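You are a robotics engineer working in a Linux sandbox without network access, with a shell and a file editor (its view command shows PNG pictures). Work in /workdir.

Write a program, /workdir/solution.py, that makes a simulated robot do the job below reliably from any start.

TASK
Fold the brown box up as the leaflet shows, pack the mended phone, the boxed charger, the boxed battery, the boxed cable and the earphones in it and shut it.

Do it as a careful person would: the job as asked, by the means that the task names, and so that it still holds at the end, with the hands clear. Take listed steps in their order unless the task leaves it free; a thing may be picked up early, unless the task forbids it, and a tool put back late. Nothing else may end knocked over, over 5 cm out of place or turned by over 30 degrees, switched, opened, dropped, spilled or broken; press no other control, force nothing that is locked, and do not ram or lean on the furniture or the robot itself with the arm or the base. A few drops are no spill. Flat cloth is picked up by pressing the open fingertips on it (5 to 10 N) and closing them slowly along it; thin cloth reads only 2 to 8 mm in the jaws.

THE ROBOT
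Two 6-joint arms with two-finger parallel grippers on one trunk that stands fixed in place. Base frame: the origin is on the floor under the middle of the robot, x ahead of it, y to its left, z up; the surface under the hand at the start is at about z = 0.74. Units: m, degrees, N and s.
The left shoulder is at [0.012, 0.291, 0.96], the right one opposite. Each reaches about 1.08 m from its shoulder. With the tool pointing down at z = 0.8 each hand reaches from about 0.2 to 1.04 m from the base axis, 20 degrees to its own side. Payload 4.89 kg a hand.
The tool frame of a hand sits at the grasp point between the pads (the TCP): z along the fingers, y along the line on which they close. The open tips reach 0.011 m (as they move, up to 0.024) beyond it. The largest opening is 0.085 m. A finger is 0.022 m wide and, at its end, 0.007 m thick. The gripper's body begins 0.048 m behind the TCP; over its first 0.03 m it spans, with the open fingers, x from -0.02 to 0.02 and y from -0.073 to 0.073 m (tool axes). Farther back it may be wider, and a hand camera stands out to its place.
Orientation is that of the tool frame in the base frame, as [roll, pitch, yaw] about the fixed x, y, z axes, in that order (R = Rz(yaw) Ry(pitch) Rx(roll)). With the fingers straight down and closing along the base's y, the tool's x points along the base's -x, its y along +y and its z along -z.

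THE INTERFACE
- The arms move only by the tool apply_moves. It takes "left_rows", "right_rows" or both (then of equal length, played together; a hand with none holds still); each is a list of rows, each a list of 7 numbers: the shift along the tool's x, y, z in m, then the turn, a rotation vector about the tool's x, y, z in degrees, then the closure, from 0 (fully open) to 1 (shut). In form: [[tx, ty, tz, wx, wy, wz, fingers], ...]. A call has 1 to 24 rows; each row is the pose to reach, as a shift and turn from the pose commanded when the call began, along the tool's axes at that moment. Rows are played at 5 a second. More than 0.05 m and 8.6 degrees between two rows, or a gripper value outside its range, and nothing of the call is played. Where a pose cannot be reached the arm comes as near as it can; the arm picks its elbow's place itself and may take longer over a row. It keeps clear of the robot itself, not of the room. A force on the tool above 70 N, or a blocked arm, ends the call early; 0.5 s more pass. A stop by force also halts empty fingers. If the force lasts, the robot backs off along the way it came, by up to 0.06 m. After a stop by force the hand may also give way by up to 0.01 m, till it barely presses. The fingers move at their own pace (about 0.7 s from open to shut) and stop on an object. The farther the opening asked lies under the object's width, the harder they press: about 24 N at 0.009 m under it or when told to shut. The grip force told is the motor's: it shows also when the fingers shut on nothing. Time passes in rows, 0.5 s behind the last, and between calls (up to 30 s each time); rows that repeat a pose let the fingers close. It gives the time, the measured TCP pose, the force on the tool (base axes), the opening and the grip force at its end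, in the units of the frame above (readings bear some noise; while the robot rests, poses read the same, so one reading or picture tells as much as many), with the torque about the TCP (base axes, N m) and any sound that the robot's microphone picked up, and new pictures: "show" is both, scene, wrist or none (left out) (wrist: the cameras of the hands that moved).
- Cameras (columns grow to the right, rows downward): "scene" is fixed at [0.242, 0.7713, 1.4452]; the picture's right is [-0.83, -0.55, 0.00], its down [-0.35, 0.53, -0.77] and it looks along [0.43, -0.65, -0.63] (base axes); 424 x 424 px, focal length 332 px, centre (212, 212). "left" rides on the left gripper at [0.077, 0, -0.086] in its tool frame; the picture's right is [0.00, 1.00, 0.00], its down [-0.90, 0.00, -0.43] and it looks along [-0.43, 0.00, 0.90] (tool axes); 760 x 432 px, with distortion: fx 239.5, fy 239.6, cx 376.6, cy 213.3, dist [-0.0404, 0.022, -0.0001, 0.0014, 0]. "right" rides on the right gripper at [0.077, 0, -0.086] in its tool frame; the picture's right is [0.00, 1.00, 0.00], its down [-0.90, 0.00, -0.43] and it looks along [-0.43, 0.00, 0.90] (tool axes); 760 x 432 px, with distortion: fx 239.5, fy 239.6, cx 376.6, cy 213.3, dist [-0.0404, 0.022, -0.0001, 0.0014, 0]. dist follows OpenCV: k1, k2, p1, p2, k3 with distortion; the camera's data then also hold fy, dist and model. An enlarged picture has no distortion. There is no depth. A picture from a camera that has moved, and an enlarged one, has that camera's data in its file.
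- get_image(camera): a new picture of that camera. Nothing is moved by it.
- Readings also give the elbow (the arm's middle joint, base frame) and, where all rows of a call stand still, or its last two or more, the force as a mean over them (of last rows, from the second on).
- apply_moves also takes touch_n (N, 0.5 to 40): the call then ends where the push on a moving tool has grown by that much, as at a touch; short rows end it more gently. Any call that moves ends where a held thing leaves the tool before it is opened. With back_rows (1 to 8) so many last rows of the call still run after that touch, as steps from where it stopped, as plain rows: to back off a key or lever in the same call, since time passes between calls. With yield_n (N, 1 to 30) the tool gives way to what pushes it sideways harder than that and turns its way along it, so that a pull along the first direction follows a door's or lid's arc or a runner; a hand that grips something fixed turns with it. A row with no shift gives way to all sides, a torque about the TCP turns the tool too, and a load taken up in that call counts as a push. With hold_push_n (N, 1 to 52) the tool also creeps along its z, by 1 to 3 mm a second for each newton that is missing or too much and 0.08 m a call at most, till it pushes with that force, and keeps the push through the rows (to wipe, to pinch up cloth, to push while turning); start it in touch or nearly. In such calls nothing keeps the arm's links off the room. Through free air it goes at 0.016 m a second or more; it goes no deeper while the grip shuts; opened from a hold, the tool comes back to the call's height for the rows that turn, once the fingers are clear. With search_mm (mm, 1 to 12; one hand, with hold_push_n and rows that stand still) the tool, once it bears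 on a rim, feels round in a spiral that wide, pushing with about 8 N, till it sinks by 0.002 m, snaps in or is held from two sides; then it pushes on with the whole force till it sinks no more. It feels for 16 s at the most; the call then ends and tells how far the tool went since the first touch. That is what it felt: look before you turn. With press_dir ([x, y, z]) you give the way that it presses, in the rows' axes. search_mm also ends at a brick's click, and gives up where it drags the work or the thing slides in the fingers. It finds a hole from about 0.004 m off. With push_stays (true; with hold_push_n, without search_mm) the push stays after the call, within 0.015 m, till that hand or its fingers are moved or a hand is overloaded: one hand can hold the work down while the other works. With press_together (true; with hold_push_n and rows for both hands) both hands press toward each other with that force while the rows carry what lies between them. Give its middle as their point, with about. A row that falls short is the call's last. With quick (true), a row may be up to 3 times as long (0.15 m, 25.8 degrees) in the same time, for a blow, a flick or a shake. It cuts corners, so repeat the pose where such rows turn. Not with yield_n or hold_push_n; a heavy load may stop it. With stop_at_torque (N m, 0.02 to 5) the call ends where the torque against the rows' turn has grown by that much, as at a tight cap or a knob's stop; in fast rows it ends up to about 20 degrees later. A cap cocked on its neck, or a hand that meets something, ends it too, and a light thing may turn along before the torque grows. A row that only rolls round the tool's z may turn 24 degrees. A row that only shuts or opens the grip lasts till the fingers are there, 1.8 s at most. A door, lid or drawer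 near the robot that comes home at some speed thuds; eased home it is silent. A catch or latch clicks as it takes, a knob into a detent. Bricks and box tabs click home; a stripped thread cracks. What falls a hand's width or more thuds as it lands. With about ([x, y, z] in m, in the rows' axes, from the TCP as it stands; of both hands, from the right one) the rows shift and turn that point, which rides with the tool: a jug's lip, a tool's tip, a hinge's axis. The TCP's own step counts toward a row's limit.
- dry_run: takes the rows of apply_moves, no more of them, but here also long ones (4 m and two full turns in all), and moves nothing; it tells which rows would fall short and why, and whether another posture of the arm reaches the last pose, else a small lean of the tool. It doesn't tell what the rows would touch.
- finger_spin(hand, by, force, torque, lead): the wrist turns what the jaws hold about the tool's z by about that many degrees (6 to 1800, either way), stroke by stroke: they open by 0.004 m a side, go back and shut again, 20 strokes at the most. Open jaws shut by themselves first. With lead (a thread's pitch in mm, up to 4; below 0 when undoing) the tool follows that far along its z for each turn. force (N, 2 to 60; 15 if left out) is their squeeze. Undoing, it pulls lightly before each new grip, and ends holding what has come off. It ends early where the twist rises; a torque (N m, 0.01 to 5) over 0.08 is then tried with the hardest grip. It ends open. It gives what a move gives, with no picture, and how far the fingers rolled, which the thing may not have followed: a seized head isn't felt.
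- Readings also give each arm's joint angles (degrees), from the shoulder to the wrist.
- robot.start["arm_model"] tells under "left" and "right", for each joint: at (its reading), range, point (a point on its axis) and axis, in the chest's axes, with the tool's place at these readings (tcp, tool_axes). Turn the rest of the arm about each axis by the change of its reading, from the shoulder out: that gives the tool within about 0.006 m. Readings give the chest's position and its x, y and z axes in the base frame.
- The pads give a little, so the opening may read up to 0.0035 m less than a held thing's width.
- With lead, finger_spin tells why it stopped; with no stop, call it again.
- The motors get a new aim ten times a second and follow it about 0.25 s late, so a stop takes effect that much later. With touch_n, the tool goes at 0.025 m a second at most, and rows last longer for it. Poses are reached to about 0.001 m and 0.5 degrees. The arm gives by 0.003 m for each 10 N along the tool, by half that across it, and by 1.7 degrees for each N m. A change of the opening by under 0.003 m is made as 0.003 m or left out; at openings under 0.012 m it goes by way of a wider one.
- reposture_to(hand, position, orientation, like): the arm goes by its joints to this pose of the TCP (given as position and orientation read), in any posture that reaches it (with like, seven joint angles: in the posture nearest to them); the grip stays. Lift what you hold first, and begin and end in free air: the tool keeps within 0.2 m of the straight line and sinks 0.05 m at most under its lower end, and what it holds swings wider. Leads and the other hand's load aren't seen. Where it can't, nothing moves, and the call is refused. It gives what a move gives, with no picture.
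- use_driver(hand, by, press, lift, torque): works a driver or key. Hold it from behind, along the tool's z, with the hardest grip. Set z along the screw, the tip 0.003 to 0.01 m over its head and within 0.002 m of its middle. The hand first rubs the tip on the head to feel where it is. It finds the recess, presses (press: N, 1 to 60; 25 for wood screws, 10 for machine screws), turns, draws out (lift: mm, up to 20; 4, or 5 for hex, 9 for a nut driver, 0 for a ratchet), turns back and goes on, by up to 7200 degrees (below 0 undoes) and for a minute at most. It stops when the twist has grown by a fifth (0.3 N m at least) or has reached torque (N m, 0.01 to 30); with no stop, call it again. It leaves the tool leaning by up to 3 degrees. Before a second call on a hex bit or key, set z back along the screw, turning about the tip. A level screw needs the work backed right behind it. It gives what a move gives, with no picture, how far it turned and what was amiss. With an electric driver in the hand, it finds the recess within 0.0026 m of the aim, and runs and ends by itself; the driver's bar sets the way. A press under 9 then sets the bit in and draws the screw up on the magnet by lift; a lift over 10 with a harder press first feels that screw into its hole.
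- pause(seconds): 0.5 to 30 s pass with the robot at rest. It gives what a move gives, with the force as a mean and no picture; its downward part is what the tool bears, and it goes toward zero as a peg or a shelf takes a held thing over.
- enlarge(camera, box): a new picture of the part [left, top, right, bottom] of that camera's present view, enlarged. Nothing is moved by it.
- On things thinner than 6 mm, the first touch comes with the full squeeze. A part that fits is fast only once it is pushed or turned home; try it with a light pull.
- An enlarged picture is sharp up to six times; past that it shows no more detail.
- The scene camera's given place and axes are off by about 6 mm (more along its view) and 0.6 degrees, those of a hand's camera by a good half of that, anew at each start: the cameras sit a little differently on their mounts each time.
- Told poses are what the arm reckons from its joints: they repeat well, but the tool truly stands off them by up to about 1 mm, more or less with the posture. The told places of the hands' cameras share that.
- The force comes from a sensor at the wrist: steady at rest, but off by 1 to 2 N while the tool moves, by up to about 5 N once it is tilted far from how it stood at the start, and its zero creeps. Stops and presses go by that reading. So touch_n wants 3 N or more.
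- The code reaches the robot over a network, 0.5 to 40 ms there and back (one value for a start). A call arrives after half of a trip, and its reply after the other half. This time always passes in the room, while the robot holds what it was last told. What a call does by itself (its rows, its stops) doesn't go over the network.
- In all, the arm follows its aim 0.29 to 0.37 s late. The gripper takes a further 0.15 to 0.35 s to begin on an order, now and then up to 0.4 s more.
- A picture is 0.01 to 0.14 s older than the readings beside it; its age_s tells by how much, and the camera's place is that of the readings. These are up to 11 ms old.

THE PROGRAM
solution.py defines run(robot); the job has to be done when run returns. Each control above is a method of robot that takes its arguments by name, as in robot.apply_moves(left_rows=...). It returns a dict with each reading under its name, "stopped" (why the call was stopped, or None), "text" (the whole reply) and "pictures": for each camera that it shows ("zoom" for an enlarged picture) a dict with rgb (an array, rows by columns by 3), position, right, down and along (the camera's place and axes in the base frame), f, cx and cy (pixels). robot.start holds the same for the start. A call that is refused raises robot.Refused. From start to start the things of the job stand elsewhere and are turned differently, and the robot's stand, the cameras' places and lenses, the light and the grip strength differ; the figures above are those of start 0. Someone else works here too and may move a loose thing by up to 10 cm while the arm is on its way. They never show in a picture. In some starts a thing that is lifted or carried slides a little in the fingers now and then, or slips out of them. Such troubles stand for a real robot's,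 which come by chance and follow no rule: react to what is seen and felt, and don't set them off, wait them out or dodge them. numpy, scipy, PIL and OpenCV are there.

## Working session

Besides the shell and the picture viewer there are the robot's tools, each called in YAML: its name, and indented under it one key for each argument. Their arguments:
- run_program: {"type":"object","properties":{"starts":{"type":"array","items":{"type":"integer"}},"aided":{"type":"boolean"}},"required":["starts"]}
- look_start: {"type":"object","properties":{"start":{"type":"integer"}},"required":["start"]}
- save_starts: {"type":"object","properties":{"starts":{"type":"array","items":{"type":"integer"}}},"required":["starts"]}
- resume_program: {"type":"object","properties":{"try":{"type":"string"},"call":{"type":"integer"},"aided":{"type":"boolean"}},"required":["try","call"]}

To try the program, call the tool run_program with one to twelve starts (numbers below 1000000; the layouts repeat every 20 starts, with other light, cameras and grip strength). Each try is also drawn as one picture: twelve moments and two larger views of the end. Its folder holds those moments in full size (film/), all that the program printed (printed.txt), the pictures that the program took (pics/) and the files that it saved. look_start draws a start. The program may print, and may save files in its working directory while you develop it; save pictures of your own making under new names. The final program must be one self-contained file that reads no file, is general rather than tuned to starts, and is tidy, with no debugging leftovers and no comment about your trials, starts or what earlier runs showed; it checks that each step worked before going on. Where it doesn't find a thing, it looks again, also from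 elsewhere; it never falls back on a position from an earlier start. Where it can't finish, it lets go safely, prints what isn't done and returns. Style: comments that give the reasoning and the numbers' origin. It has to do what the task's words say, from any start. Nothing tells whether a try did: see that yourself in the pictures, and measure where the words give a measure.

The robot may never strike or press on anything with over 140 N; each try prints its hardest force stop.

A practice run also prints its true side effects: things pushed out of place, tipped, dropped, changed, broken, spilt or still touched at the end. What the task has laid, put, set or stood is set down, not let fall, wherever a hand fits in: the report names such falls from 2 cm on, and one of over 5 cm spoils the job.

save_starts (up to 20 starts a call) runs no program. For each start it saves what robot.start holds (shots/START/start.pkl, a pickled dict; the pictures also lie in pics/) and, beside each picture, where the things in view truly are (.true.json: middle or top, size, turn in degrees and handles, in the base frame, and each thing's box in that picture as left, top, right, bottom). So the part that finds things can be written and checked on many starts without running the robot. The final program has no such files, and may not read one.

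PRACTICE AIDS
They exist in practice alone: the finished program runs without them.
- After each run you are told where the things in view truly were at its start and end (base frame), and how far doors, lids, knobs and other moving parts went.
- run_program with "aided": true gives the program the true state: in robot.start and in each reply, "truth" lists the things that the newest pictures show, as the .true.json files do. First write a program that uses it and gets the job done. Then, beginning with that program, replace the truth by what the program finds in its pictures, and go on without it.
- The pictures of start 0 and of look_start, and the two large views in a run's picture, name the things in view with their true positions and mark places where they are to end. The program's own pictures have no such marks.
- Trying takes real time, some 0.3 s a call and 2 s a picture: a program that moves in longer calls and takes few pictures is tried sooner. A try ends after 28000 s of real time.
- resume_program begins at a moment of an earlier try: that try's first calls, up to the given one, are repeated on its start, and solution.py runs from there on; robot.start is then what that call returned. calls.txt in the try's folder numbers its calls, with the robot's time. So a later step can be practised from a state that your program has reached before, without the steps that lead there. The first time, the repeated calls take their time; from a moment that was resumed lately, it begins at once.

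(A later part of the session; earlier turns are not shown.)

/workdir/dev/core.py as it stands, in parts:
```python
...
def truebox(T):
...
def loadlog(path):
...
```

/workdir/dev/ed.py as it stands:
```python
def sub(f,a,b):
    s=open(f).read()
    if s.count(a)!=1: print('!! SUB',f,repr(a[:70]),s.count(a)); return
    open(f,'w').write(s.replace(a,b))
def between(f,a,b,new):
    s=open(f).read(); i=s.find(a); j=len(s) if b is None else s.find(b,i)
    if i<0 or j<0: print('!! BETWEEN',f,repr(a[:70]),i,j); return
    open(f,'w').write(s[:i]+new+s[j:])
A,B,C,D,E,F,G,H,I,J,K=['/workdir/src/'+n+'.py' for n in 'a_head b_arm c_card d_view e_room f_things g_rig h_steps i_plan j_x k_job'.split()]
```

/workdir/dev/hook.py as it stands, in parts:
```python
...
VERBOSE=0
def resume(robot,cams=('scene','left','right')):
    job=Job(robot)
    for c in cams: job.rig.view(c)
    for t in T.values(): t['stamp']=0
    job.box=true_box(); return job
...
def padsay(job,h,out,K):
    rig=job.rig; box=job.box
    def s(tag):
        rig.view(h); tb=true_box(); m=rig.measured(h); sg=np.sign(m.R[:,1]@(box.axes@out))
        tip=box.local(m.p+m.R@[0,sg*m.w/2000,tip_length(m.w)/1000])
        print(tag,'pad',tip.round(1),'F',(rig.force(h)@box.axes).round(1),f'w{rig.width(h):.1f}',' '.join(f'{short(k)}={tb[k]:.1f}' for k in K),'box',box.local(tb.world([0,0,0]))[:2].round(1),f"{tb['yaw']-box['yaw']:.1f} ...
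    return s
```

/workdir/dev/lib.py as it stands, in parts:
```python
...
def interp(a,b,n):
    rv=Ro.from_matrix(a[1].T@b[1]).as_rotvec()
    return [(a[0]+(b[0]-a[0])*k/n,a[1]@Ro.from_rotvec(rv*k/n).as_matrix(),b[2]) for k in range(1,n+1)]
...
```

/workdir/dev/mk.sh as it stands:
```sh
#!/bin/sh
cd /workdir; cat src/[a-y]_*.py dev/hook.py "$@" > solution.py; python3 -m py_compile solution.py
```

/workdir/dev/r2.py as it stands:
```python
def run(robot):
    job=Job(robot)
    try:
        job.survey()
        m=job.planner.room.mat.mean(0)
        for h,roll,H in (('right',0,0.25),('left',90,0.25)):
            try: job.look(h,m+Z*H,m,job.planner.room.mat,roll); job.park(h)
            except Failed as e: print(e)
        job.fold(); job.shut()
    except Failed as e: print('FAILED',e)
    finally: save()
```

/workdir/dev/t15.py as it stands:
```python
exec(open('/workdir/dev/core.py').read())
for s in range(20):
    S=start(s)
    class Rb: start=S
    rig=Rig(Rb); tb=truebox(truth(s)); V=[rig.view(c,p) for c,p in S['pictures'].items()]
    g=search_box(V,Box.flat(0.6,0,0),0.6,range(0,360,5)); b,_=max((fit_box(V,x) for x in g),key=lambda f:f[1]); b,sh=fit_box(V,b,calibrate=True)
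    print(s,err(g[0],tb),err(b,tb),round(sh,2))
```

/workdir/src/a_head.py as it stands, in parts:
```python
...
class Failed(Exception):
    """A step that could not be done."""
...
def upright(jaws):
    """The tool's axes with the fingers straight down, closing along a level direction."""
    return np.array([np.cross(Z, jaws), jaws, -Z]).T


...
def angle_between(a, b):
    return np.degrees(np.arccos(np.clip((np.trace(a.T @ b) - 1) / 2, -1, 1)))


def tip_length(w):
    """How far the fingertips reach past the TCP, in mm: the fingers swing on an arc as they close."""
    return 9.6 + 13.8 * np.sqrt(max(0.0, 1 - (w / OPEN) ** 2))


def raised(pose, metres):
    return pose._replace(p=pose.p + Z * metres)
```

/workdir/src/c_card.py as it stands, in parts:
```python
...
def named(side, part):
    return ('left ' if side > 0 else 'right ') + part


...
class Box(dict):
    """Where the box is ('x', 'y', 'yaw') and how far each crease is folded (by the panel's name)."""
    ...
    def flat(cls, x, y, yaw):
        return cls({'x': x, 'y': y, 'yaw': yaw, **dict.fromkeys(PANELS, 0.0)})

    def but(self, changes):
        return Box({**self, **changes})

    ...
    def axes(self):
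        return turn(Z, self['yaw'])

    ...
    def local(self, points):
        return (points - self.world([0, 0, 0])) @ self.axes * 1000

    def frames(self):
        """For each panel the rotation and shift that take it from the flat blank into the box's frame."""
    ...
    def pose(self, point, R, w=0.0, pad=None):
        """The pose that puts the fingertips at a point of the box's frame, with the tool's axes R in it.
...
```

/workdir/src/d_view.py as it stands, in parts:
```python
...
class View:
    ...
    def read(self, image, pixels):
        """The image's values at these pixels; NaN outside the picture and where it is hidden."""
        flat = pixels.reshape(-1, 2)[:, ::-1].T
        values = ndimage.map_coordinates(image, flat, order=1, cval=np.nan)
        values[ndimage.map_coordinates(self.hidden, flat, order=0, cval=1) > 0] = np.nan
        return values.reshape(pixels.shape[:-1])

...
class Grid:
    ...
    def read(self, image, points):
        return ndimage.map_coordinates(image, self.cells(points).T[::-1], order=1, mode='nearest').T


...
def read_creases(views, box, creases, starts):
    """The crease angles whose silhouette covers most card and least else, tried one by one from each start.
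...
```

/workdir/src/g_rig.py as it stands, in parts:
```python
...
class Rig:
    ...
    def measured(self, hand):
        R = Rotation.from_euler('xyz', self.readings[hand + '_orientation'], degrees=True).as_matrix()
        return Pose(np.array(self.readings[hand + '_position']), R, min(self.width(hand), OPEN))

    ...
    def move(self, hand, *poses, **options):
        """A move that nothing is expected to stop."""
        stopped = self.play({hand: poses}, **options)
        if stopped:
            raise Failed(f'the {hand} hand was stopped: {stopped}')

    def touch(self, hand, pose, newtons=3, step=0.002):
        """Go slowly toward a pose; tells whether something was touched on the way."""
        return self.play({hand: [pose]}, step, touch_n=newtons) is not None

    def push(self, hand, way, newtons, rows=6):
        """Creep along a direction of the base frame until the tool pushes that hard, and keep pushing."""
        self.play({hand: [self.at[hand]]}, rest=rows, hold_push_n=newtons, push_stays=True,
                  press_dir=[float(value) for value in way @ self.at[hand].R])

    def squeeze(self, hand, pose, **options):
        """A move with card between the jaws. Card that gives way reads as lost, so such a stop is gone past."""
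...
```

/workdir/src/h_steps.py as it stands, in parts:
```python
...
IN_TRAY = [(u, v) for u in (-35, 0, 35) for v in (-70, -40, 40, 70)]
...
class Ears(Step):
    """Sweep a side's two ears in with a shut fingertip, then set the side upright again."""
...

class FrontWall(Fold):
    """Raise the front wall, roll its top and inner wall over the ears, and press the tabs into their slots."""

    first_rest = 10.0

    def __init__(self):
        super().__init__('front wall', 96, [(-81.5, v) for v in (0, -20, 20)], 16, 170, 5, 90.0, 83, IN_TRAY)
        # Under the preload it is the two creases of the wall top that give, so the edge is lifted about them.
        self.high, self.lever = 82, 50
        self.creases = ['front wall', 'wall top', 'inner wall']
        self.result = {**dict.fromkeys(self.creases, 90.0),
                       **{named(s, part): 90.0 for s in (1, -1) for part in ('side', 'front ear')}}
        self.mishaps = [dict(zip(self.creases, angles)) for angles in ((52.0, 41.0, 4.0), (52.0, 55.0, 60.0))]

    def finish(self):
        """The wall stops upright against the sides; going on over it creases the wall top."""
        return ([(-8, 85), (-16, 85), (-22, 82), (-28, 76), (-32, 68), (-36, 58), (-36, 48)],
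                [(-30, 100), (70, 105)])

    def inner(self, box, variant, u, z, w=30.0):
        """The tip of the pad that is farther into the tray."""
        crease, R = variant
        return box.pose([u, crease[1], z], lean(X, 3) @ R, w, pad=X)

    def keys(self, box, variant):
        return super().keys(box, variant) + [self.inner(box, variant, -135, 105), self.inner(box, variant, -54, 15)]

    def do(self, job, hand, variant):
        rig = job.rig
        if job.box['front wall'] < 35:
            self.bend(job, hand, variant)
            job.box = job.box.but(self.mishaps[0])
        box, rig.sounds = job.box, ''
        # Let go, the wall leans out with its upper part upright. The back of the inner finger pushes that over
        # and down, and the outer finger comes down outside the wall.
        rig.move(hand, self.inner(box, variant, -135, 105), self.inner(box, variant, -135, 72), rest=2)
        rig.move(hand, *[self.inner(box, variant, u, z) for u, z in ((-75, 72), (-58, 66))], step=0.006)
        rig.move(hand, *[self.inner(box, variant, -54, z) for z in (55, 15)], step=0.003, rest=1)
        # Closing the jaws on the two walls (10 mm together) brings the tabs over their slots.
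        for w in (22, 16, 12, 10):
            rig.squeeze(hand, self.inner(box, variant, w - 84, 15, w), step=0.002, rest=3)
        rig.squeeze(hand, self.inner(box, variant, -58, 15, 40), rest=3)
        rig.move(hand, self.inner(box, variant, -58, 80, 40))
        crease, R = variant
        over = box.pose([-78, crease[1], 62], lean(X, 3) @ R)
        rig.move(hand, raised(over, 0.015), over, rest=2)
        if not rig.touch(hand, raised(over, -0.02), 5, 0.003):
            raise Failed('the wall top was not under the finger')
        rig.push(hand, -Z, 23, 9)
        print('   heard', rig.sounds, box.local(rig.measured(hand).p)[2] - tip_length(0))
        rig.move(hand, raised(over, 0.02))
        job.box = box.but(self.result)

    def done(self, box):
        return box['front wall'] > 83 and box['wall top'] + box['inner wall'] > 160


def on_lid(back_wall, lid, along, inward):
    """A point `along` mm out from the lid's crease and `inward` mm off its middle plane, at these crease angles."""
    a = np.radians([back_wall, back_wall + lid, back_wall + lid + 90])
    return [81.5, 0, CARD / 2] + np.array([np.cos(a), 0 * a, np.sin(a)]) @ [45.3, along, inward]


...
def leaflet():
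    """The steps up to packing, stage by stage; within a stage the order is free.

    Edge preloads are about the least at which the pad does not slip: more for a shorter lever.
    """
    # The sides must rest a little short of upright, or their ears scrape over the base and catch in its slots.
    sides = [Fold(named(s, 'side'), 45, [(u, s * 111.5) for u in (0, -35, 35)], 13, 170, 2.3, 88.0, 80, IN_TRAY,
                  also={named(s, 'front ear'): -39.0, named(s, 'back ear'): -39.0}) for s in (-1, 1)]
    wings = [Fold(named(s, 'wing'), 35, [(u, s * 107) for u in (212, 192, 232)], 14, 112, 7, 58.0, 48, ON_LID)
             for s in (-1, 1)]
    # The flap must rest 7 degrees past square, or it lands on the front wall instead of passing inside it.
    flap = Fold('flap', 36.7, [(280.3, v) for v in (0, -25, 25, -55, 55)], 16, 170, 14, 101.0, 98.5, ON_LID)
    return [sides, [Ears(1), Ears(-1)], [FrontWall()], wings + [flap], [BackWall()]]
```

run_program:
  starts: [0]
  aided: true

```text
start 0: the program crashed; ended at 0 s after 0 calls; force stops 0; side effects: none; picture: runs/055_start0/film.png
truly, at the start (base frame, m): brown box middle [0.643, 0.075, 0.741], turned -108.0 degrees; mended phone middle [0.765, -0.308, 0.754], turned 103.0 degrees; brown box inside top [0.645, 0.075, 0.743], turned -108.0 degrees; boxed charger middle [0.681, -0.349, 0.758], turned 96.0 degrees; boxed battery middle [0.662, -0.245, 0.754], turned 105.0 degrees; boxed cable middle [0.593, -0.365, 0.755], turned 102.0 degrees; earphones middle [0.574, -0.262, 0.755], turned 94.0 degrees; brown box front wall middle [0.544, 0.108, 0.741], turned to -0.0 degrees (shut 90.0, open 0.0); brown box wall top middle [0.52, 0.116, 0.741], turned to -0.0 degrees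 (shut 90.0, open 0.0); brown box inner wall middle [0.495, 0.124, 0.741], turned to -0.0 degrees (shut 90.0, open 0.0); brown box right front ear middle [0.5, -0.019, 0.741], turned to -0.0 degrees (shut 90.0, open 0.0); brown box left front ear middle [0.584, 0.236, 0.741], turned to -0.0 degrees (shut 90.0, open 0.0); brown box right side middle [0.601, -0.052, 0.741], turned to 0.0 degrees (shut 90.0, open 0.0); brown box left side middle [0.685, 0.203, 0.741], turned to 0.0 degrees (shut 90.0, open 0.0); brown box back wall middle [0.742, 0.043, 0.741], turned to -0.0 degrees (shut 90.0, open 0.0); brown box right back ear middle [0.7, -0.084, 0.741], turned to 0.0 degrees (shut 90.0, open 0.0)
truly, at the end (base frame, m): brown box middle [0.643, 0.075, 0.741], turned -108.0 degrees; mended phone middle [0.765, -0.308, 0.754], turned 103.0 degrees; brown box inside top [0.645, 0.075, 0.743], turned -108.0 degrees; boxed charger middle [0.681, -0.349, 0.758], turned 96.0 degrees; boxed battery middle [0.662, -0.245, 0.754], turned 105.0 degrees; boxed cable middle [0.593, -0.365, 0.755], turned 102.0 degrees; earphones middle [0.574, -0.262, 0.755], turned 94.0 degrees; brown box front wall middle [0.544, 0.108, 0.741], turned to -0.0 degrees (shut 90.0, open 0.0); brown box wall top middle [0.52, 0.116, 0.741], turned to -0.0 degrees (shut 90.0, open 0.0); brown box inner wall middle [0.495, 0.124, 0.741], turned to -0.0 degrees (shut 90.0, open 0.0); brown box right front ear middle [0.5, -0.019, 0.741], turned to -0.0 degrees (shut 90.0, open 0.0); brown box left front ear middle [0.584, 0.236, 0.741], turned to -0.0 degrees (shut 90.0, open 0.0); brown box right side middle [0.601, -0.052, 0.741], turned to 0.0 degrees (shut 90.0, open 0.0); brown box left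 side middle [0.685, 0.203, 0.741], turned to 0.0 degrees (shut 90.0, open 0.0); brown box back wall middle [0.742, 0.043, 0.741], turned to -0.0 degrees (shut 90.0, open 0.0); brown box right back ear middle [0.7, -0.084, 0.741], turned to 0.0 degrees (shut 90.0, open 0.0)
truly, parts that move: brown box front wall turns from 90 (shut) to 0 (open) degrees: -0 at the start, -0 to -0 on the way, -0 at the end; brown box wall top turns from 90 (shut) to 0 (open) degrees: -0 at the start, -0 to -0 on the way, -0 at the end; brown box inner wall turns from 90 (shut) to 0 (open) degrees: -0 at the start, -0 to -0 on the way, -0 at the end; brown box right front ear turns from 90 (shut) to 0 (open) degrees: -0 at the start, -0 to -0 on the way, -0 at the end; brown box left front ear turns from 90 (shut) to 0 (open) degrees: -0 at the start, -0 to -0 on the way, -0 at the end; brown box right side turns from 90 (shut) to 0 (open) degrees: 0 at the start, 0 to 0 on the way, 0 at the end; brown box left side turns from 90 (shut) to 0 (open) degrees: 0 at the start, 0 to 0 on the way, 0 at the end; brown box back wall turns from 90 (shut) to 0 (open) degrees: -0 at the start, -0 to -0 on the way, -0 at the end
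Traceback (most recent call last):
  File "solution.py", line 1736, in run
    job.survey()
    ~~~~~~~~~~^^
  File "solution.py", line 1712, in survey
    _survey(self); R=self.planner.room; report(self,f"survey front {R.front[0][:2].round(2)} {R.front[1]:.3f} wall {R.wall[1]:.3f} tall {R.tall.n}")
    ~~~~~~~^^^^^^
  File "solution.py", line 1494, in survey
    views = self.find_blank()
  File "solution.py", line 1447, in find_blank
    guesses = search_box(views, self.box, 0.6, range(0, 360, 5))
  File "solution.py", line 464, in search_box
    inside = silhouette(box.but({'yaw': yaw}), lambda p: patch.cells(
  File "solution.py", line 372, in silhouette
    for faces in np.split(project(np.concatenate(slabs, 1)), np.cumsum([slab.shape[1] for slab in slabs])[:-1], 1):
                          ~~~~~~~^^^^^^^^^^^^^^^^^^^^^^^^^^
  File "solution.py", line 465, in <lambda>
    eye + (p - eye) * (TABLE - eye[2]) / (p[:, 2:] - eye[2])), (patch.size, patch.size))
          ~~~~~~~~~~~~~~~~~~~~~~~~~~~~~^~~~~~~~~~~~~~~~~~~~~
ValueError: operands could not be broadcast together with shapes (3,78,3) (3,76,3)
```

```bash
cd /workdir; sed -i 's|/ (p\[:, 2:\] - eye\[2\]))|/ (p[..., 2:] - eye[2]))|' src/d_view.py; python3 dev/t15.py | head -3; cat > dev/t16.py <<'E'
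exec(open('/workdir/dev/core.py').read())
L,arms=loadlog('runs/049_start0')
for t,st in ((282,Ears(1)),(330,Ears(1)),(361,FrontWall()),(494,FrontWall()),(552,leaflet()[3][0]),(647,leaflet()[3][2])):
    e=min(L,key=lambda e:abs(e['t']-t)); tb=truebox(e['truth']); t0=time.time()
    b=read_creases([e['view']],tb.but(st.result),st.creases,[st.result,{n:tb[n] for n in st.creases}])
    print(t,[(n,round(b[n]),round(tb[n])) for n in st.creases],round(time.time()-t0,1))
E
python3 dev/t16.py; dev/mk.sh dev/r2.py
```

```text
0 [ 4.8  0.8 -1.7] [ 5.6 -2.3  0. ] 0.95
1 [-3.2 -3.  -0.6] [-0.4  1.3 -0.1] 0.93
2 [-3.2 -4.8 -2.3] [-2.8 -0.2  0. ] 0.98
282 [('left side', 85, 82), ('left front ear', 48, 46), ('left back ear', -37, -37)] 0.3
330 [('left side', 90, 88), ('left front ear', 85, 85), ('left back ear', -36, -37)] 0.4
361 [('front wall', 0, 0), ('wall top', 0, 0), ('inner wall', 0, 0)] 0.2
494 [('front wall', 0, 0), ('wall top', 0, 0), ('inner wall', 0, 0)] 0.2
552 [('right wing', 65, 58)] 0.1
647 [('flap', 0, 7)] 0.1
```

run_program:
  starts: [0]
  aided: true

```text
start 0: the program ran to its end; ended at 440 s after 173 calls; force stops 0; side effects: parcel is still touched; picture: runs/056_start0/film.png
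truly, at the start (base frame, m): brown box middle [0.643, 0.075, 0.741], turned -108.0 degrees; mended phone middle [0.765, -0.308, 0.754], turned 103.0 degrees; brown box inside top [0.645, 0.075, 0.743], turned -108.0 degrees; boxed charger middle [0.681, -0.349, 0.758], turned 96.0 degrees; boxed battery middle [0.662, -0.245, 0.754], turned 105.0 degrees; boxed cable middle [0.593, -0.365, 0.755], turned 102.0 degrees; earphones middle [0.574, -0.262, 0.755], turned 94.0 degrees; brown box front wall middle [0.544, 0.108, 0.741], turned to -0.0 degrees (shut 90.0, open 0.0); brown box wall top middle [0.52, 0.116, 0.741], turned to -0.0 degrees (shut 90.0, open 0.0); brown box inner wall middle [0.495, 0.124, 0.741], turned to -0.0 degrees (shut 90.0, open 0.0); brown box right front ear middle [0.5, -0.019, 0.741], turned to -0.0 degrees (shut 90.0, open 0.0); brown box left front ear middle [0.584, 0.236, 0.741], turned to -0.0 degrees (shut 90.0, open 0.0); brown box right side middle [0.601, -0.052, 0.741], turned to 0.0 degrees (shut 90.0, open 0.0); brown box left side middle [0.685, 0.203, 0.741], turned to 0.0 degrees (shut 90.0, open 0.0); brown box back wall middle [0.742, 0.043, 0.741], turned to -0.0 degrees (shut 90.0, open 0.0); brown box right back ear middle [0.7, -0.084, 0.741], turned to 0.0 degrees (shut 90.0, open 0.0)
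truly, at the end (base frame, m): brown box middle [0.629, 0.077, 0.741], turned -109.0 degrees; brown box inside top [0.63, 0.076, 0.743], turned -109.0 degrees; earphones middle [0.574, -0.262, 0.755], turned 94.0 degrees; brown box left back ear middle [0.734, 0.133, 0.765], turned to 83.0 degrees (shut 90.0, open 0.0); brown box left side middle [0.665, 0.183, 0.764], turned to 88.1 degrees (shut 90.0, open 0.0); brown box back wall middle [0.727, 0.043, 0.742], turned to 0.0 degrees (shut 90.0, open 0.0); brown box left front ear middle [0.579, 0.182, 0.765], turned to 85.1 degrees (shut 90.0, open 0.0); brown box inner wall middle [0.539, 0.107, 0.795], turned to 37.1 degrees (shut 90.0, open 0.0); brown box front wall middle [0.537, 0.108, 0.758], turned to 46.8 degrees (shut 90.0, open 0.0); brown box right back ear middle [0.677, -0.031, 0.765], turned to 85.0 degrees (shut 90.0, open 0.0); brown box wall top middle [0.523, 0.113, 0.778], turned to 55.3 degrees (shut 90.0, open 0.0); brown box right side middle [0.593, -0.029, 0.764], turned to 88.4 degrees (shut 90.0, open 0.0); brown box lid middle [0.821, 0.011, 0.742], turned to -0.0 degrees (shut 90.0, open 0.0); brown box right front ear middle [0.526, 0.023, 0.765], turned to 85.4 degrees (shut 90.0, open 0.0); brown box left lid wing middle [0.864, 0.128, 0.742], turned to 0.0 degrees (shut 90.0, open 0.0); brown box right lid wing middle [0.784, -0.107, 0.742], turned to 0.0 degrees (shut 90.0, open 0.0)
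truly, parts that move: brown box front wall turns from 90 (shut) to 0 (open) degrees: -0 at the start, -0 to 90.6 on the way, 46.8 at the end; brown box wall top turns from 90 (shut) to 0 (open) degrees: -0 at the start, -0 to 97.2 on the way, 55.3 at the end; brown box inner wall turns from 90 (shut) to 0 (open) degrees: -0 at the start, -0 to 70.6 on the way, 37.1 at the end; brown box right front ear turns from 90 (shut) to 0 (open) degrees: -0 at the start, -74.1 to 144.2 on the way, 85.4 at the end; brown box left front ear turns from 90 (shut) to 0 (open) degrees: -0 at the start, -73 to 145 on the way, 85.1 at the end; brown box right side turns from 90 (shut) to 0 (open) degrees: 0 at the start, 0 to 159.5 on the way, 88.4 at the end; brown box left side turns from 90 (shut) to 0 (open) degrees: 0 at the start, 0 to 159.1 on the way, 88.1 at the end; brown box back wall turns from 90 (shut) to 0 (open) degrees: -0 at the start, -0 to 0.1 on the way, 0 at the end
58 survey front [1. 0.] 0.388 wall -0.591 tall 2788 err=[0.3, 0.1],-0.5 
78 left side by left score 30 pin (35, -70) 25
   shift -0.7715078482094212
   held 12.856904759700136
130   after l err=[0.9, -1.1],-0.1 ls=89/87 lfe=-38/-0 lbe=-37/0
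130 right side by right score 27 pin (35, 40) 25
   shift -2.6073794245397885
   held 15.115885683611133
192   after r err=[0.4, -0.5],-0.3 rs=88/88 rfe=-38/-37 rbe=-37/-37
192 right ears by right score 36 pin (35, 40) 25
247   after r err=[0.3, -0.9],-0.3 rs=89/88 rfe=81/85 rbe=87/85
276 relocated [-21.  -1.] -0 cpu 2 err=[1.1, -1.3],-0.0 
276 left ears by left score 20 pin (-35, -70) 25
348   after l err=[1.4, -0.8],0.1 ls=91/88 lfe=75/85 lbe=93/83
348 front wall by right score 28 pin (35, 40) 25
   shift -7.088745314379077
   held 3.7973675092095047
   heard  47.70000000000005
FAILED the right hand was stopped: the arm fell short of its pose
```

```bash
cd /workdir; tail -32 runs/056_start0/calls.txt | tr '\n' ';'; python3 - <<'E'
exec(open('/workdir/dev/core.py').read())
L,arms=loadlog('runs/056_start0'); print([(i,e['t'],e['camera'][0]) for i,e in enumerate(L)])
E
```

```text
142 363.3 s apply_moves;143 366.6 s apply_moves;144 368.2 s apply_moves;145 371.5 s apply_moves;146 375.6 s apply_moves;147 375.6 s get_image;148 377.8 s apply_moves;149 378.8 s apply_moves;150 380.9 s apply_moves;151 384.0 s apply_moves;152 388.6 s apply_moves;153 390.3 s apply_moves;154 391.5 s apply_moves;155 394.4 s apply_moves;156 399.8 s apply_moves;157 403.5 s apply_moves;158 409.0 s pause;159 412.4 s apply_moves;160 414.1 s apply_moves;161 417.5 s apply_moves;162 422.0 s apply_moves;163 423.8 s apply_moves;164 425.5 s apply_moves;165 427.1 s apply_moves;166 428.6 s apply_moves;167 430.0 s apply_moves;168 431.0 s apply_moves;169 432.5 s apply_moves;170 434.4 s apply_moves;171 437.0 s apply_moves;172 438.2 s apply_moves;173 439.9 s apply_moves;[(0, 0.0, 's'), (1, 0.0, 'r'), (2, 0.0, 'l'), (3, 4.8, 'l'), (4, 7.4, 'l'), (5, 11.3, 'l'), (6, 13.9, 'l'), (7, 15.9, 'l'), (8, 20.6, 'l'), (9, 28.0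, 'l'), (10, 37.2, 'r'), (11, 42.0, 'r'), (12, 50.1, 'r'), (13, 52.6, 'r'), (14, 57.9, 's'), (15, 62.7, 'r'), (16, 71.7, 'l'), (17, 95.1, 'l'), (18, 127.6, 'l'), (19, 129.8, 'l'), (20, 158.2, 'r'), (21, 189.6, 'r'), (22, 191.6, 'r'), (23, 245.3, 'r'), (24, 247.0, 'r'), (25, 275.7, 'l'), (26, 295.0, 'l'), (27, 343.3, 'l'), (28, 348.1, 'l'), (29, 375.6, 'r')]
```

View /workdir/runs/056_start0/film.png

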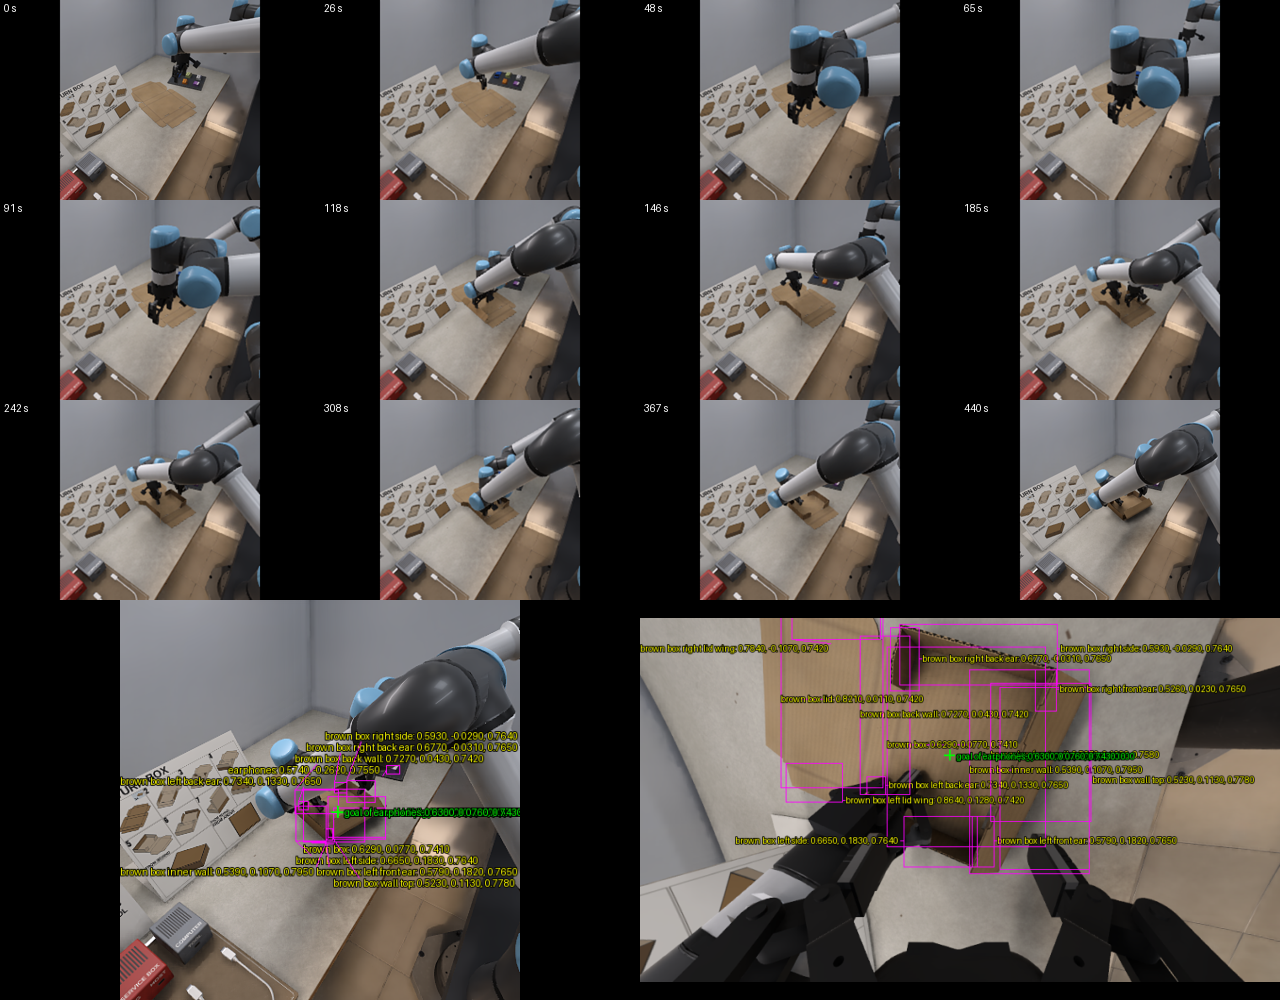

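```bash
cd /workdir; cat dev/e3.py dev/e4.py | head -40; cat > dev/x2.py <<'E'
def run(robot):
    job=resume(robot); rig=job.rig; st=FrontWall(); h='right'; box=job.box; R=box.axes.T@rig.at[h].R
    var=min(st.variants,key=lambda v:angle_between(v[1],R)); K=['front wall','wall top','inner wall']; L=96
    print(box['x'],box['y'],box['yaw'])
    s=padsay(job,h,X,K); s('start')
    for u,z in ((-135,105),(-135,72),(-105,72),(-75,72),(-58,66),(-54,55),(-54,45),(-54,35),(-54,25),(-54,15)):
        rig.move(h,st.inner(box,var,u,z),step=0.006 if u>-135 else 0.03,rest=1); s(f'{u} {z}')
    for w in (22, 16, 12, 10):
        rig.squeeze(h, st.inner(box, var, w - 84, 15, w), step=0.002, rest=3); s(f'w{w}')
    rig.squeeze(h, st.inner(box, var, -58, 15, 40), rest=3); s('open')
E
dev/mk.sh dev/x2.py
```

```text
def run(robot):
    b=P(robot); b.C=np.array([0.604,-0.017,0.74]); b.Q=rz(2.7)
    h='right'; out=-X
    R0=rz(90)@DOWN
    side=np.sign(R0[:,1]@out)
    def A(t,pic=None): b.ang(f'{t} {np.round(b.L(b.pos(h)))} {np.round(b.Q.T@b.F(h),1)} w{b.last[h+"_grip_width"]*1000:.1f}',[h],['fw','wt','iw','ls','rs'],pic)
    def q(u,z,w=30,R=R0): return b.pose((u,0,z),R,w,-side)   # inner finger's pad edge
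    for w in (22,16,14,12,10,8):
        r=b.move(right=q(-84+w+(1 if w<10 else 0),15,w),v=0.002,hold=4); A(f'w{w}')
    print(r['text'][:900])
    b.move(right=q(-60,15,40),hold=4); A('open')
    b.move(right=q(-60,100,40)); A('up')
    b.move(right=b.pose((-78,0,70),R0),hold=3)
    b.move(right=b.pose((-78,0,40),R0),touch_n=5,v=0.003); A('touch')
    for n in (10,20,30):
        b.move(right=(None,),hold=6,hold_push_n=n); A(f'press{n}')
    b.move(right=b.pose((-78,0,100),R0)); A('up','b')
def run(robot):
    b=P(robot); b.C=np.array([0.605,-0.017,0.74]); b.Q=rz(2.8)
    RL=rot(X,-25)@rz(-90)@DOWN; RR=rot(X,25)@rz(90)@DOWN
    R0=rz(90)@DOWN
    b.unhold('left'); b.move(left=b.pose((60,150,150),RL))
    b.move(right=[b.pose((-78,0,90),R0,40),b.pose((-78,0,22),R0,40)])
    b.move(right=(None,None,G(7)),hold=4); b.say('grip')
    p=b.c['right'][0]+[-0.065,0,0]
    b.move(right=(p,),v=0.02); b.say('drag')
    b.move(right=(None,None,G(40)),hold=3); b.move(right=(p+Z*0.1,)); b.reframe()
    b.hold('left',200,60,RL)
    b.fold('right',(212,-107,0),-Y,35,DOWN,name='lrw')
    b.ang('all',['right','scene'],pic='a')
```

resume_program:
  try: "056_start0"
  call: 159
  aided: true

```text
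start 0: the program ran to its end; ended at 438 s after 34 calls; force stops 0; side effects: parcel is still touched; parcel inner is still touched; picture: runs/057_start0/film.png
truly, at the start (base frame, m): brown box middle [0.643, 0.075, 0.741], turned -108.0 degrees; mended phone middle [0.765, -0.308, 0.754], turned 103.0 degrees; brown box inside top [0.645, 0.075, 0.743], turned -108.0 degrees; boxed charger middle [0.681, -0.349, 0.758], turned 96.0 degrees; boxed battery middle [0.662, -0.245, 0.754], turned 105.0 degrees; boxed cable middle [0.593, -0.365, 0.755], turned 102.0 degrees; earphones middle [0.574, -0.262, 0.755], turned 94.0 degrees; brown box front wall middle [0.544, 0.108, 0.741], turned to -0.0 degrees (shut 90.0, open 0.0); brown box wall top middle [0.52, 0.116, 0.741], turned to -0.0 degrees (shut 90.0, open 0.0); brown box inner wall middle [0.495, 0.124, 0.741], turned to -0.0 degrees (shut 90.0, open 0.0); brown box right front ear middle [0.5, -0.019, 0.741], turned to -0.0 degrees (shut 90.0, open 0.0); brown box left front ear middle [0.584, 0.236, 0.741], turned to -0.0 degrees (shut 90.0, open 0.0); brown box right side middle [0.601, -0.052, 0.741], turned to 0.0 degrees (shut 90.0, open 0.0); brown box left side middle [0.685, 0.203, 0.741], turned to 0.0 degrees (shut 90.0, open 0.0); brown box back wall middle [0.742, 0.043, 0.741], turned to -0.0 degrees (shut 90.0, open 0.0); brown box right back ear middle [0.7, -0.084, 0.741], turned to 0.0 degrees (shut 90.0, open 0.0)
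truly, at the end (base frame, m): brown box middle [0.631, 0.076, 0.741], turned -108.0 degrees; brown box inside top [0.633, 0.075, 0.743], turned -108.0 degrees; boxed charger middle [0.681, -0.349, 0.758], turned 96.0 degrees; earphones middle [0.574, -0.262, 0.755], turned 94.0 degrees; brown box wall top middle [0.556, 0.1, 0.786], turned to 93.5 degrees (shut 90.0, open 0.0); brown box front wall middle [0.553, 0.101, 0.764], turned to 88.2 degrees (shut 90.0, open 0.0); brown box inner wall middle [0.57, 0.095, 0.767], turned to 56.7 degrees (shut 90.0, open 0.0); brown box left back ear middle [0.735, 0.133, 0.764], turned to 83.0 degrees (shut 90.0, open 0.0); brown box left side middle [0.665, 0.182, 0.764], turned to 90.2 degrees (shut 90.0, open 0.0); brown box left front ear middle [0.582, 0.178, 0.764], turned to 89.5 degrees (shut 90.0, open 0.0); brown box right front ear middle [0.531, 0.02, 0.764], turned to 89.5 degrees (shut 90.0, open 0.0); brown box back wall middle [0.731, 0.044, 0.741], turned to 0.0 degrees (shut 90.0, open 0.0); brown box right side middle [0.598, -0.031, 0.764], turned to 90.1 degrees (shut 90.0, open 0.0); brown box right back ear middle [0.682, -0.031, 0.764], turned to 85.0 degrees (shut 90.0, open 0.0); brown box lid middle [0.825, 0.014, 0.742], turned to -0.0 degrees (shut 90.0, open 0.0); brown box left lid wing middle [0.866, 0.131, 0.742], turned to 0.0 degrees (shut 90.0, open 0.0)
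truly, parts that move: brown box front wall turns from 90 (shut) to 0 (open) degrees: -0 at the start, -0 to 90.6 on the way, 88.2 at the end; brown box wall top turns from 90 (shut) to 0 (open) degrees: -0 at the start, -0 to 98.7 on the way, 93.5 at the end; brown box inner wall turns from 90 (shut) to 0 (open) degrees: -0 at the start, -0 to 66.9 on the way, 56.7 at the end; brown box right front ear turns from 90 (shut) to 0 (open) degrees: -0 at the start, -74.1 to 144.2 on the way, 89.5 at the end; brown box left front ear turns from 90 (shut) to 0 (open) degrees: -0 at the start, -73 to 145 on the way, 89.5 at the end; brown box right side turns from 90 (shut) to 0 (open) degrees: 0 at the start, 0 to 159.5 on the way, 90.1 at the end; brown box left side turns from 90 (shut) to 0 (open) degrees: 0 at the start, 0 to 159.1 on the way, 90.2 at the end; brown box back wall turns from 90 (shut) to 0 (open) degrees: -0 at the start, -0 to 0.1 on the way, 0 at the end
0.632 0.07559999999999999 -17.612271958551784
start pad [-67.1 -19.3 110. ] F [ 0.7 -0.5 -0.3] w85.3 fw=51.3 wt=41.2 iw=1.2 box [0. 0.] 0.0
-135 105 pad [-1.349e+02 -1.000e-01  1.050e+02] F [ 0.6  0.2 -0.6] w30.0 fw=51.3 wt=41.2 iw=1.2 box [0. 0.] 0.0
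-135 72 pad [-135.4   -0.2   71.8] F [ 0.7 -0.7 -0.4] w30.0 fw=51.3 wt=41.2 iw=1.2 box [0. 0.] 0.0
-105 72 pad [-105.    -0.3   71.8] F [-0.5 -0.2  0.1] w30.0 fw=61.0 wt=45.4 iw=1.4 box [0. 0.] 0.0
-75 72 pad [-75.3   0.1  72. ] F [-0.8 -0.1  0.5] w29.6 fw=80.8 wt=48.2 iw=2.1 box [0. 0.] 0.0
-58 66 pad [-58.    0.1  66.2] F [-1.4 -0.1  0.8] w30.0 fw=90.6 wt=52.5 iw=3.0 box [0. 0.] 0.0
-54 55 pad [-53.3  -0.   57.2] F [-1.2 -1.4  3.6] w30.4 fw=90.6 wt=68.0 iw=6.2 box [0. 0.] 0.0
-54 45 pad [-53.   -0.1  47.6] F [ 0.  -0.4  4.5] w30.0 fw=90.6 wt=85.2 iw=8.2 box [0. 0.] 0.0
-54 35 pad [-51.6  -0.1  38.7] F [ 0.8 -1.3  8. ] w31.2 fw=90.6 wt=98.0 iw=12.4 box [0. 0.] 0.0
-54 25 pad [-50.7  -0.1  30.8] F [ 1.8 -1.5 10.9] w33.2 fw=90.5 wt=98.7 iw=30.5 box [0. 0.] 0.0
-54 15 pad [-50.    0.6  21.1] F [ 0.8  0.2 11. ] w35.2 fw=90.5 wt=98.5 iw=52.4 box [0. 0.] 0.0
w22 pad [-59.4   0.1  17.3] F [ 1.9 -0.8  4.6] w23.6 fw=90.2 wt=97.8 iw=55.7 box [0. 0.] 0.0
w16 pad [-62.6   0.2  17.2] F [6.3 1.4 2.6] w21.2 fw=88.6 wt=96.8 iw=61.5 box [0. 0.] 0.0
w12 pad [-63.4   0.2  17.1] F [9.3 2.1 1.1] w20.4 fw=88.6 wt=94.0 iw=65.5 box [-0.4 -0.1] 0.1
w10 pad [-63.4  -0.   17.3] F [10.9  0.6  1.9] w20.4 fw=88.6 wt=93.0 iw=66.9 box [-0.6 -0.2] 0.1
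open pad [-56.8   0.2  15.7] F [2.5 1.1 2.1] w40.8 fw=88.2 wt=93.5 iw=56.7 box [-0.6 -0.2] 0.1
```

```bash
cd /workdir; python3 - <<'E'
exec(open('/workdir/dev/ed.py').read())
between(H,"class FrontWall(Fold):","def on_lid(",'''class FrontWall(Fold):
    """Raise the front wall against the ears. Let go, it leans out again with its upper part upright."""
    first_rest = 13.0

    def __init__(self):
        super().__init__('front wall', 96, [(-81.5, v) for v in (0, -20, 20)], 16, 170, 5, 52.0, 40, IN_TRAY,
                         also={'wall top': 41.0, 'inner wall': 2.0})
        # Under the preload it is the two creases of the wall top that give, so the edge is lifted about them.
        self.high, self.lever = 82, 50

    def finish(self):
        """The wall stops upright against the sides; going on over it creases the wall top."""
        return ([(-8, 85), (-16, 85), (-22, 82), (-28, 76), (-32, 68), (-36, 58), (-36, 48)],
                [(-30, 100), (70, 105)])


class Roll(Step):
    """Roll the wall top and the inner wall over the ears, and press the tabs into their slots.

    Rubber does not slide on card, so the inner fingertip stays on one spot of the inner wall and goes where the
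    creases take that spot. The outer finger comes down outside the front wall and backs it.
    """
    name, focus = 'inner wall', (-50, 0, 20)
    creases = ['front wall', 'wall top', 'inner wall']
    variants = [(v, upright(flip * X)) for v in (0, -20, 20) for flip in (1, -1)]
    result = {**dict.fromkeys(creases, 90.0), **{named(s, part): 90.0 for s in (1, -1) for part in ('side', 'front ear')}}
    mishaps = [dict(zip(creases, (47.0, 55.0, 40.0)))]
    # The tabs meet the base at 69 degrees; to slide on to their slots they need the wall top to rise again.
    TUCK = [(90, 96, 30), (90, 96, 45), (90, 96, 58), (90, 94, 69), (90, 84, 86), (90, 72, 106), (90, 70, 112)]

    def finger(self, box, variant, angles, off=0):
        """The inner fingertip, which is 7 mm thick, off mm from the spot 30 mm down the inner wall."""
        v, R = variant
        bend, shift = box.but(dict(zip(self.creases, angles))).frames()['inner wall']
        spot = bend @ [-163.3, v, -off] + shift - X * np.interp(bend[0, 2], [-0.15, 0.15], [0, 7])
        return box.pose(spot, R, max(spot[0] + 84, 10) if bend[0, 2] < -0.3 else 42.0, pad=X)

    def keys(self, box, variant):
        first = self.finger(box, variant, [box[name] for name in self.creases], 16)
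        return [raised(first, 0.03), first, self.finger(box, variant, self.TUCK[-1])]

    def do(self, job, hand, variant):
        rig, box, (v, R) = job.rig, job.box, variant
        rig.sounds = ''
        first = np.array([box[name] for name in self.creases])
        raised_wall = np.array([90, min(first[1] + 11, 96), first[2] + 2])
        level = np.array([90, 96, first[2] + 10])
        way = [first, *np.linspace(first, raised_wall, 7)[1:], *np.linspace(raised_wall, level, 7)[1:]]
        rig.move(hand, self.finger(box, variant, first, 16))
        rig.move(hand, *[self.finger(box, variant, angles) for angles in way], step=0.005, rest=1)
        for angles in self.TUCK:
            if angles[2] > level[2]:
                rig.squeeze(hand, self.finger(box, variant, angles), step=0.003, rest=2)
                if VERBOSE: SAY(str(angles))
        rig.squeeze(hand, box.pose([-78, v, 20], R, 36), rest=3)
        over = box.pose([-78, v, 62], R)
        rig.move(hand, over._replace(w=36.0), raised(over, 0.01), over, rest=2)
        if VERBOSE: SAY('over')
        if not rig.touch(hand, raised(over, -0.02), 5, 0.003):
            raise Failed('the wall top was not under the finger')
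        rig.push(hand, -Z, 23, 9)
        print('   heard', rig.sounds, box.local(rig.measured(hand).p)[2] - tip_length(0))
        rig.move(hand, raised(over, 0.02))
        job.box = box.but(self.result)

    def done(self, box):
        return box['front wall'] > 83 and box['wall top'] + box['inner wall'] > 160


''')
sub(H,"[FrontWall()], wings","[FrontWall()], [Roll()], wings")
E
cat > dev/x2.py <<'E'
def run(robot):
    global SAY,VERBOSE
    job=resume(robot); rig=job.rig; st=Roll(); h='right'; box=job.box; R=box.axes.T@rig.at[h].R
    var=min(st.variants,key=lambda v:angle_between(v[1],R)); K=['front wall','wall top','inner wall']
    SAY=padsay(job,h,X,K); VERBOSE=1
    rig.move(h,st.keys(box,var)[0],rest=2); st.do(job,h,var); SAY('end')
E
dev/mk.sh dev/x2.py; python3 - <<'E'
exec(open('/workdir/dev/core.py').read())
b=Box.flat(0,0,0); st=Roll()
for a in [(52,41,2),(70,46,3),(90,52,4),(90,75,8),(90,96,12)]+st.TUCK:
    q=st.finger(b,st.variants[0],a); print(a,(b.local(q.p)+[q.w/2,0,-tip_length(q.w)]).round(1),round(q.w,1))
E
```

```text
(52, 41, 2) [-114.7    0.    73.8] 42.0
(70, 46, 3) [-87.7   0.   76.9] 42.0
(90, 52, 4) [-59.1   0.   68.7] 42.0
(90, 75, 8) [-51.7   0.   53.4] 42.0
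(90, 96, 12) [-45.7   0.   37.9] 38.3
(90, 96, 30) [-49.6   0.   29.4] 34.4
(90, 96, 45) [-54.7   0.   23.4] 29.3
(90, 96, 58) [-60.2   0.   19.5] 23.8
(90, 94, 69) [-64.5   0.   17.8] 19.5
(90, 84, 86) [-68.1   0.   17.9] 15.9
(90, 72, 106) [-72.5   0.   18.7] 11.5
(90, 70, 112) [-74.7   0.   18.8] 10
```

resume_program:
  try: "056_start0"
  call: 159
  aided: true

```text
start 0: the program ran to its end; ended at 445 s after 31 calls; force stops 0; side effects: parcel is still touched; picture: runs/058_start0/film.png
truly, at the start (base frame, m): brown box middle [0.643, 0.075, 0.741], turned -108.0 degrees; mended phone middle [0.765, -0.308, 0.754], turned 103.0 degrees; brown box inside top [0.645, 0.075, 0.743], turned -108.0 degrees; boxed charger middle [0.681, -0.349, 0.758], turned 96.0 degrees; boxed battery middle [0.662, -0.245, 0.754], turned 105.0 degrees; boxed cable middle [0.593, -0.365, 0.755], turned 102.0 degrees; earphones middle [0.574, -0.262, 0.755], turned 94.0 degrees; brown box front wall middle [0.544, 0.108, 0.741], turned to -0.0 degrees (shut 90.0, open 0.0); brown box wall top middle [0.52, 0.116, 0.741], turned to -0.0 degrees (shut 90.0, open 0.0); brown box inner wall middle [0.495, 0.124, 0.741], turned to -0.0 degrees (shut 90.0, open 0.0); brown box right front ear middle [0.5, -0.019, 0.741], turned to -0.0 degrees (shut 90.0, open 0.0); brown box left front ear middle [0.584, 0.236, 0.741], turned to -0.0 degrees (shut 90.0, open 0.0); brown box right side middle [0.601, -0.052, 0.741], turned to 0.0 degrees (shut 90.0, open 0.0); brown box left side middle [0.685, 0.203, 0.741], turned to 0.0 degrees (shut 90.0, open 0.0); brown box back wall middle [0.742, 0.043, 0.741], turned to -0.0 degrees (shut 90.0, open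 0.0); brown box right back ear middle [0.7, -0.084, 0.741], turned to 0.0 degrees (shut 90.0, open 0.0)
truly, at the end (base frame, m): brown box middle [0.631, 0.076, 0.741], turned -108.0 degrees; brown box inside top [0.633, 0.075, 0.743], turned -108.0 degrees; boxed charger middle [0.681, -0.349, 0.758], turned 96.0 degrees; earphones middle [0.574, -0.262, 0.755], turned 94.0 degrees; brown box inner wall middle [0.538, 0.105, 0.794], turned to 34.9 degrees (shut 90.0, open 0.0); brown box left back ear middle [0.735, 0.134, 0.765], turned to 83.0 degrees (shut 90.0, open 0.0); brown box left side middle [0.665, 0.183, 0.764], turned to 88.1 degrees (shut 90.0, open 0.0); brown box wall top middle [0.523, 0.11, 0.776], turned to 57.5 degrees (shut 90.0, open 0.0); brown box back wall middle [0.73, 0.044, 0.741], turned to 0.0 degrees (shut 90.0, open 0.0); brown box front wall middle [0.538, 0.105, 0.757], turned to 43.1 degrees (shut 90.0, open 0.0); brown box right front ear middle [0.529, 0.02, 0.765], turned to 85.0 degrees (shut 90.0, open 0.0); brown box left front ear middle [0.58, 0.18, 0.765], turned to 84.9 degrees (shut 90.0, open 0.0); brown box right back ear middle [0.681, -0.031, 0.765], turned to 85.0 degrees (shut 90.0, open 0.0); brown box right side middle [0.597, -0.031, 0.764], turned to 88.5 degrees (shut 90.0, open 0.0); brown box lid middle [0.825, 0.014, 0.742], turned to -0.0 degrees (shut 90.0, open 0.0); brown box left lid wing middle [0.865, 0.131, 0.742], turned to 0.0 degrees (shut 90.0, open 0.0)
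truly, parts that move: brown box front wall turns from 90 (shut) to 0 (open) degrees: -0 at the start, -0 to 90.6 on the way, 43.1 at the end; brown box wall top turns from 90 (shut) to 0 (open) degrees: -0 at the start, -0 to 98.3 on the way, 57.5 at the end; brown box inner wall turns from 90 (shut) to 0 (open) degrees: -0 at the start, -0 to 65.4 on the way, 34.9 at the end; brown box right front ear turns from 90 (shut) to 0 (open) degrees: -0 at the start, -0 to 91.5 on the way, 85 at the end; brown box left front ear turns from 90 (shut) to 0 (open) degrees: -0 at the start, -0 to 92.2 on the way, 84.9 at the end; brown box right side turns from 90 (shut) to 0 (open) degrees: 0 at the start, 0 to 90.9 on the way, 88.5 at the end; brown box left side turns from 90 (shut) to 0 (open) degrees: 0 at the start, 0 to 90.8 on the way, 88.1 at the end; brown box back wall turns from 90 (shut) to 0 (open) degrees: -0 at the start, -0 to -0 on the way, 0 at the end
(90, 96, 30) pad [-46.6   0.4  34.4] F [-0.2 -1.5  9. ] w38.0 fw=89.6 wt=98.0 iw=17.4 box [0. 0.] 0.0
   stop 426.3 stopped in row 5 (right hand): the held thing left the tool; the commanded pose is now the measured one
   stop 428.0 stopped in row 4 (right hand): the held thing left the tool; the commanded pose is now the measured one
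(90, 96, 45) pad [-54.3   0.5  25.7] F [2.4 0.6 7.2] w29.6 fw=90.3 wt=98.2 iw=37.2 box [-0.2 -0.1] 0.2
(90, 96, 58) pad [-59.2   0.7  21.3] F [3.6 0.2 6.3] w24.8 fw=90.3 wt=98.3 iw=50.6 box [-0.4 -0.1] 0.1
(90, 94, 69) pad [-62.4   0.6  19.6] F [5.2 0.1 5.9] w20.8 fw=90.1 wt=98.2 iw=57.4 box [-0.4 -0.1] 0.1
   stop 433.6 stopped in row 3 (right hand): the held thing left the tool; the commanded pose is now the measured one
(90, 84, 86) pad [-63.6   0.5  19.8] F [4.5 0.6 2.3] w20.4 fw=88.6 wt=97.4 iw=60.6 box [-0.4 -0.1] 0.1
(90, 72, 106) pad [-64.5   0.6  19.7] F [11.5  3.  -1.1] w19.6 fw=88.6 wt=94.8 iw=64.4 box [-0.6 -0.2] 0.1
(90, 70, 112) pad [-64.7   0.5  19.7] F [11.8  3.1 -0.7] w19.6 fw=88.6 wt=94.1 iw=65.4 box [-1.  -0.3] 0.0
over pad [-75.   -0.1  62.8] F [-1.3 -1.8  2.6] w7.6 fw=48.3 wt=60.2 iw=34.9 box [-1.  -0.3] 0.0
   stop 444.0 stopped in row 7 (right hand): the held thing left the tool; the commanded pose is now the measured one
   heard  49.100000000000016
end pad [-77.9  -0.4  82. ] F [ 0.2 -0.  -0.1] w0.0 fw=43.1 wt=57.5 iw=34.9 box [-1.  -0.3] 0.0
```

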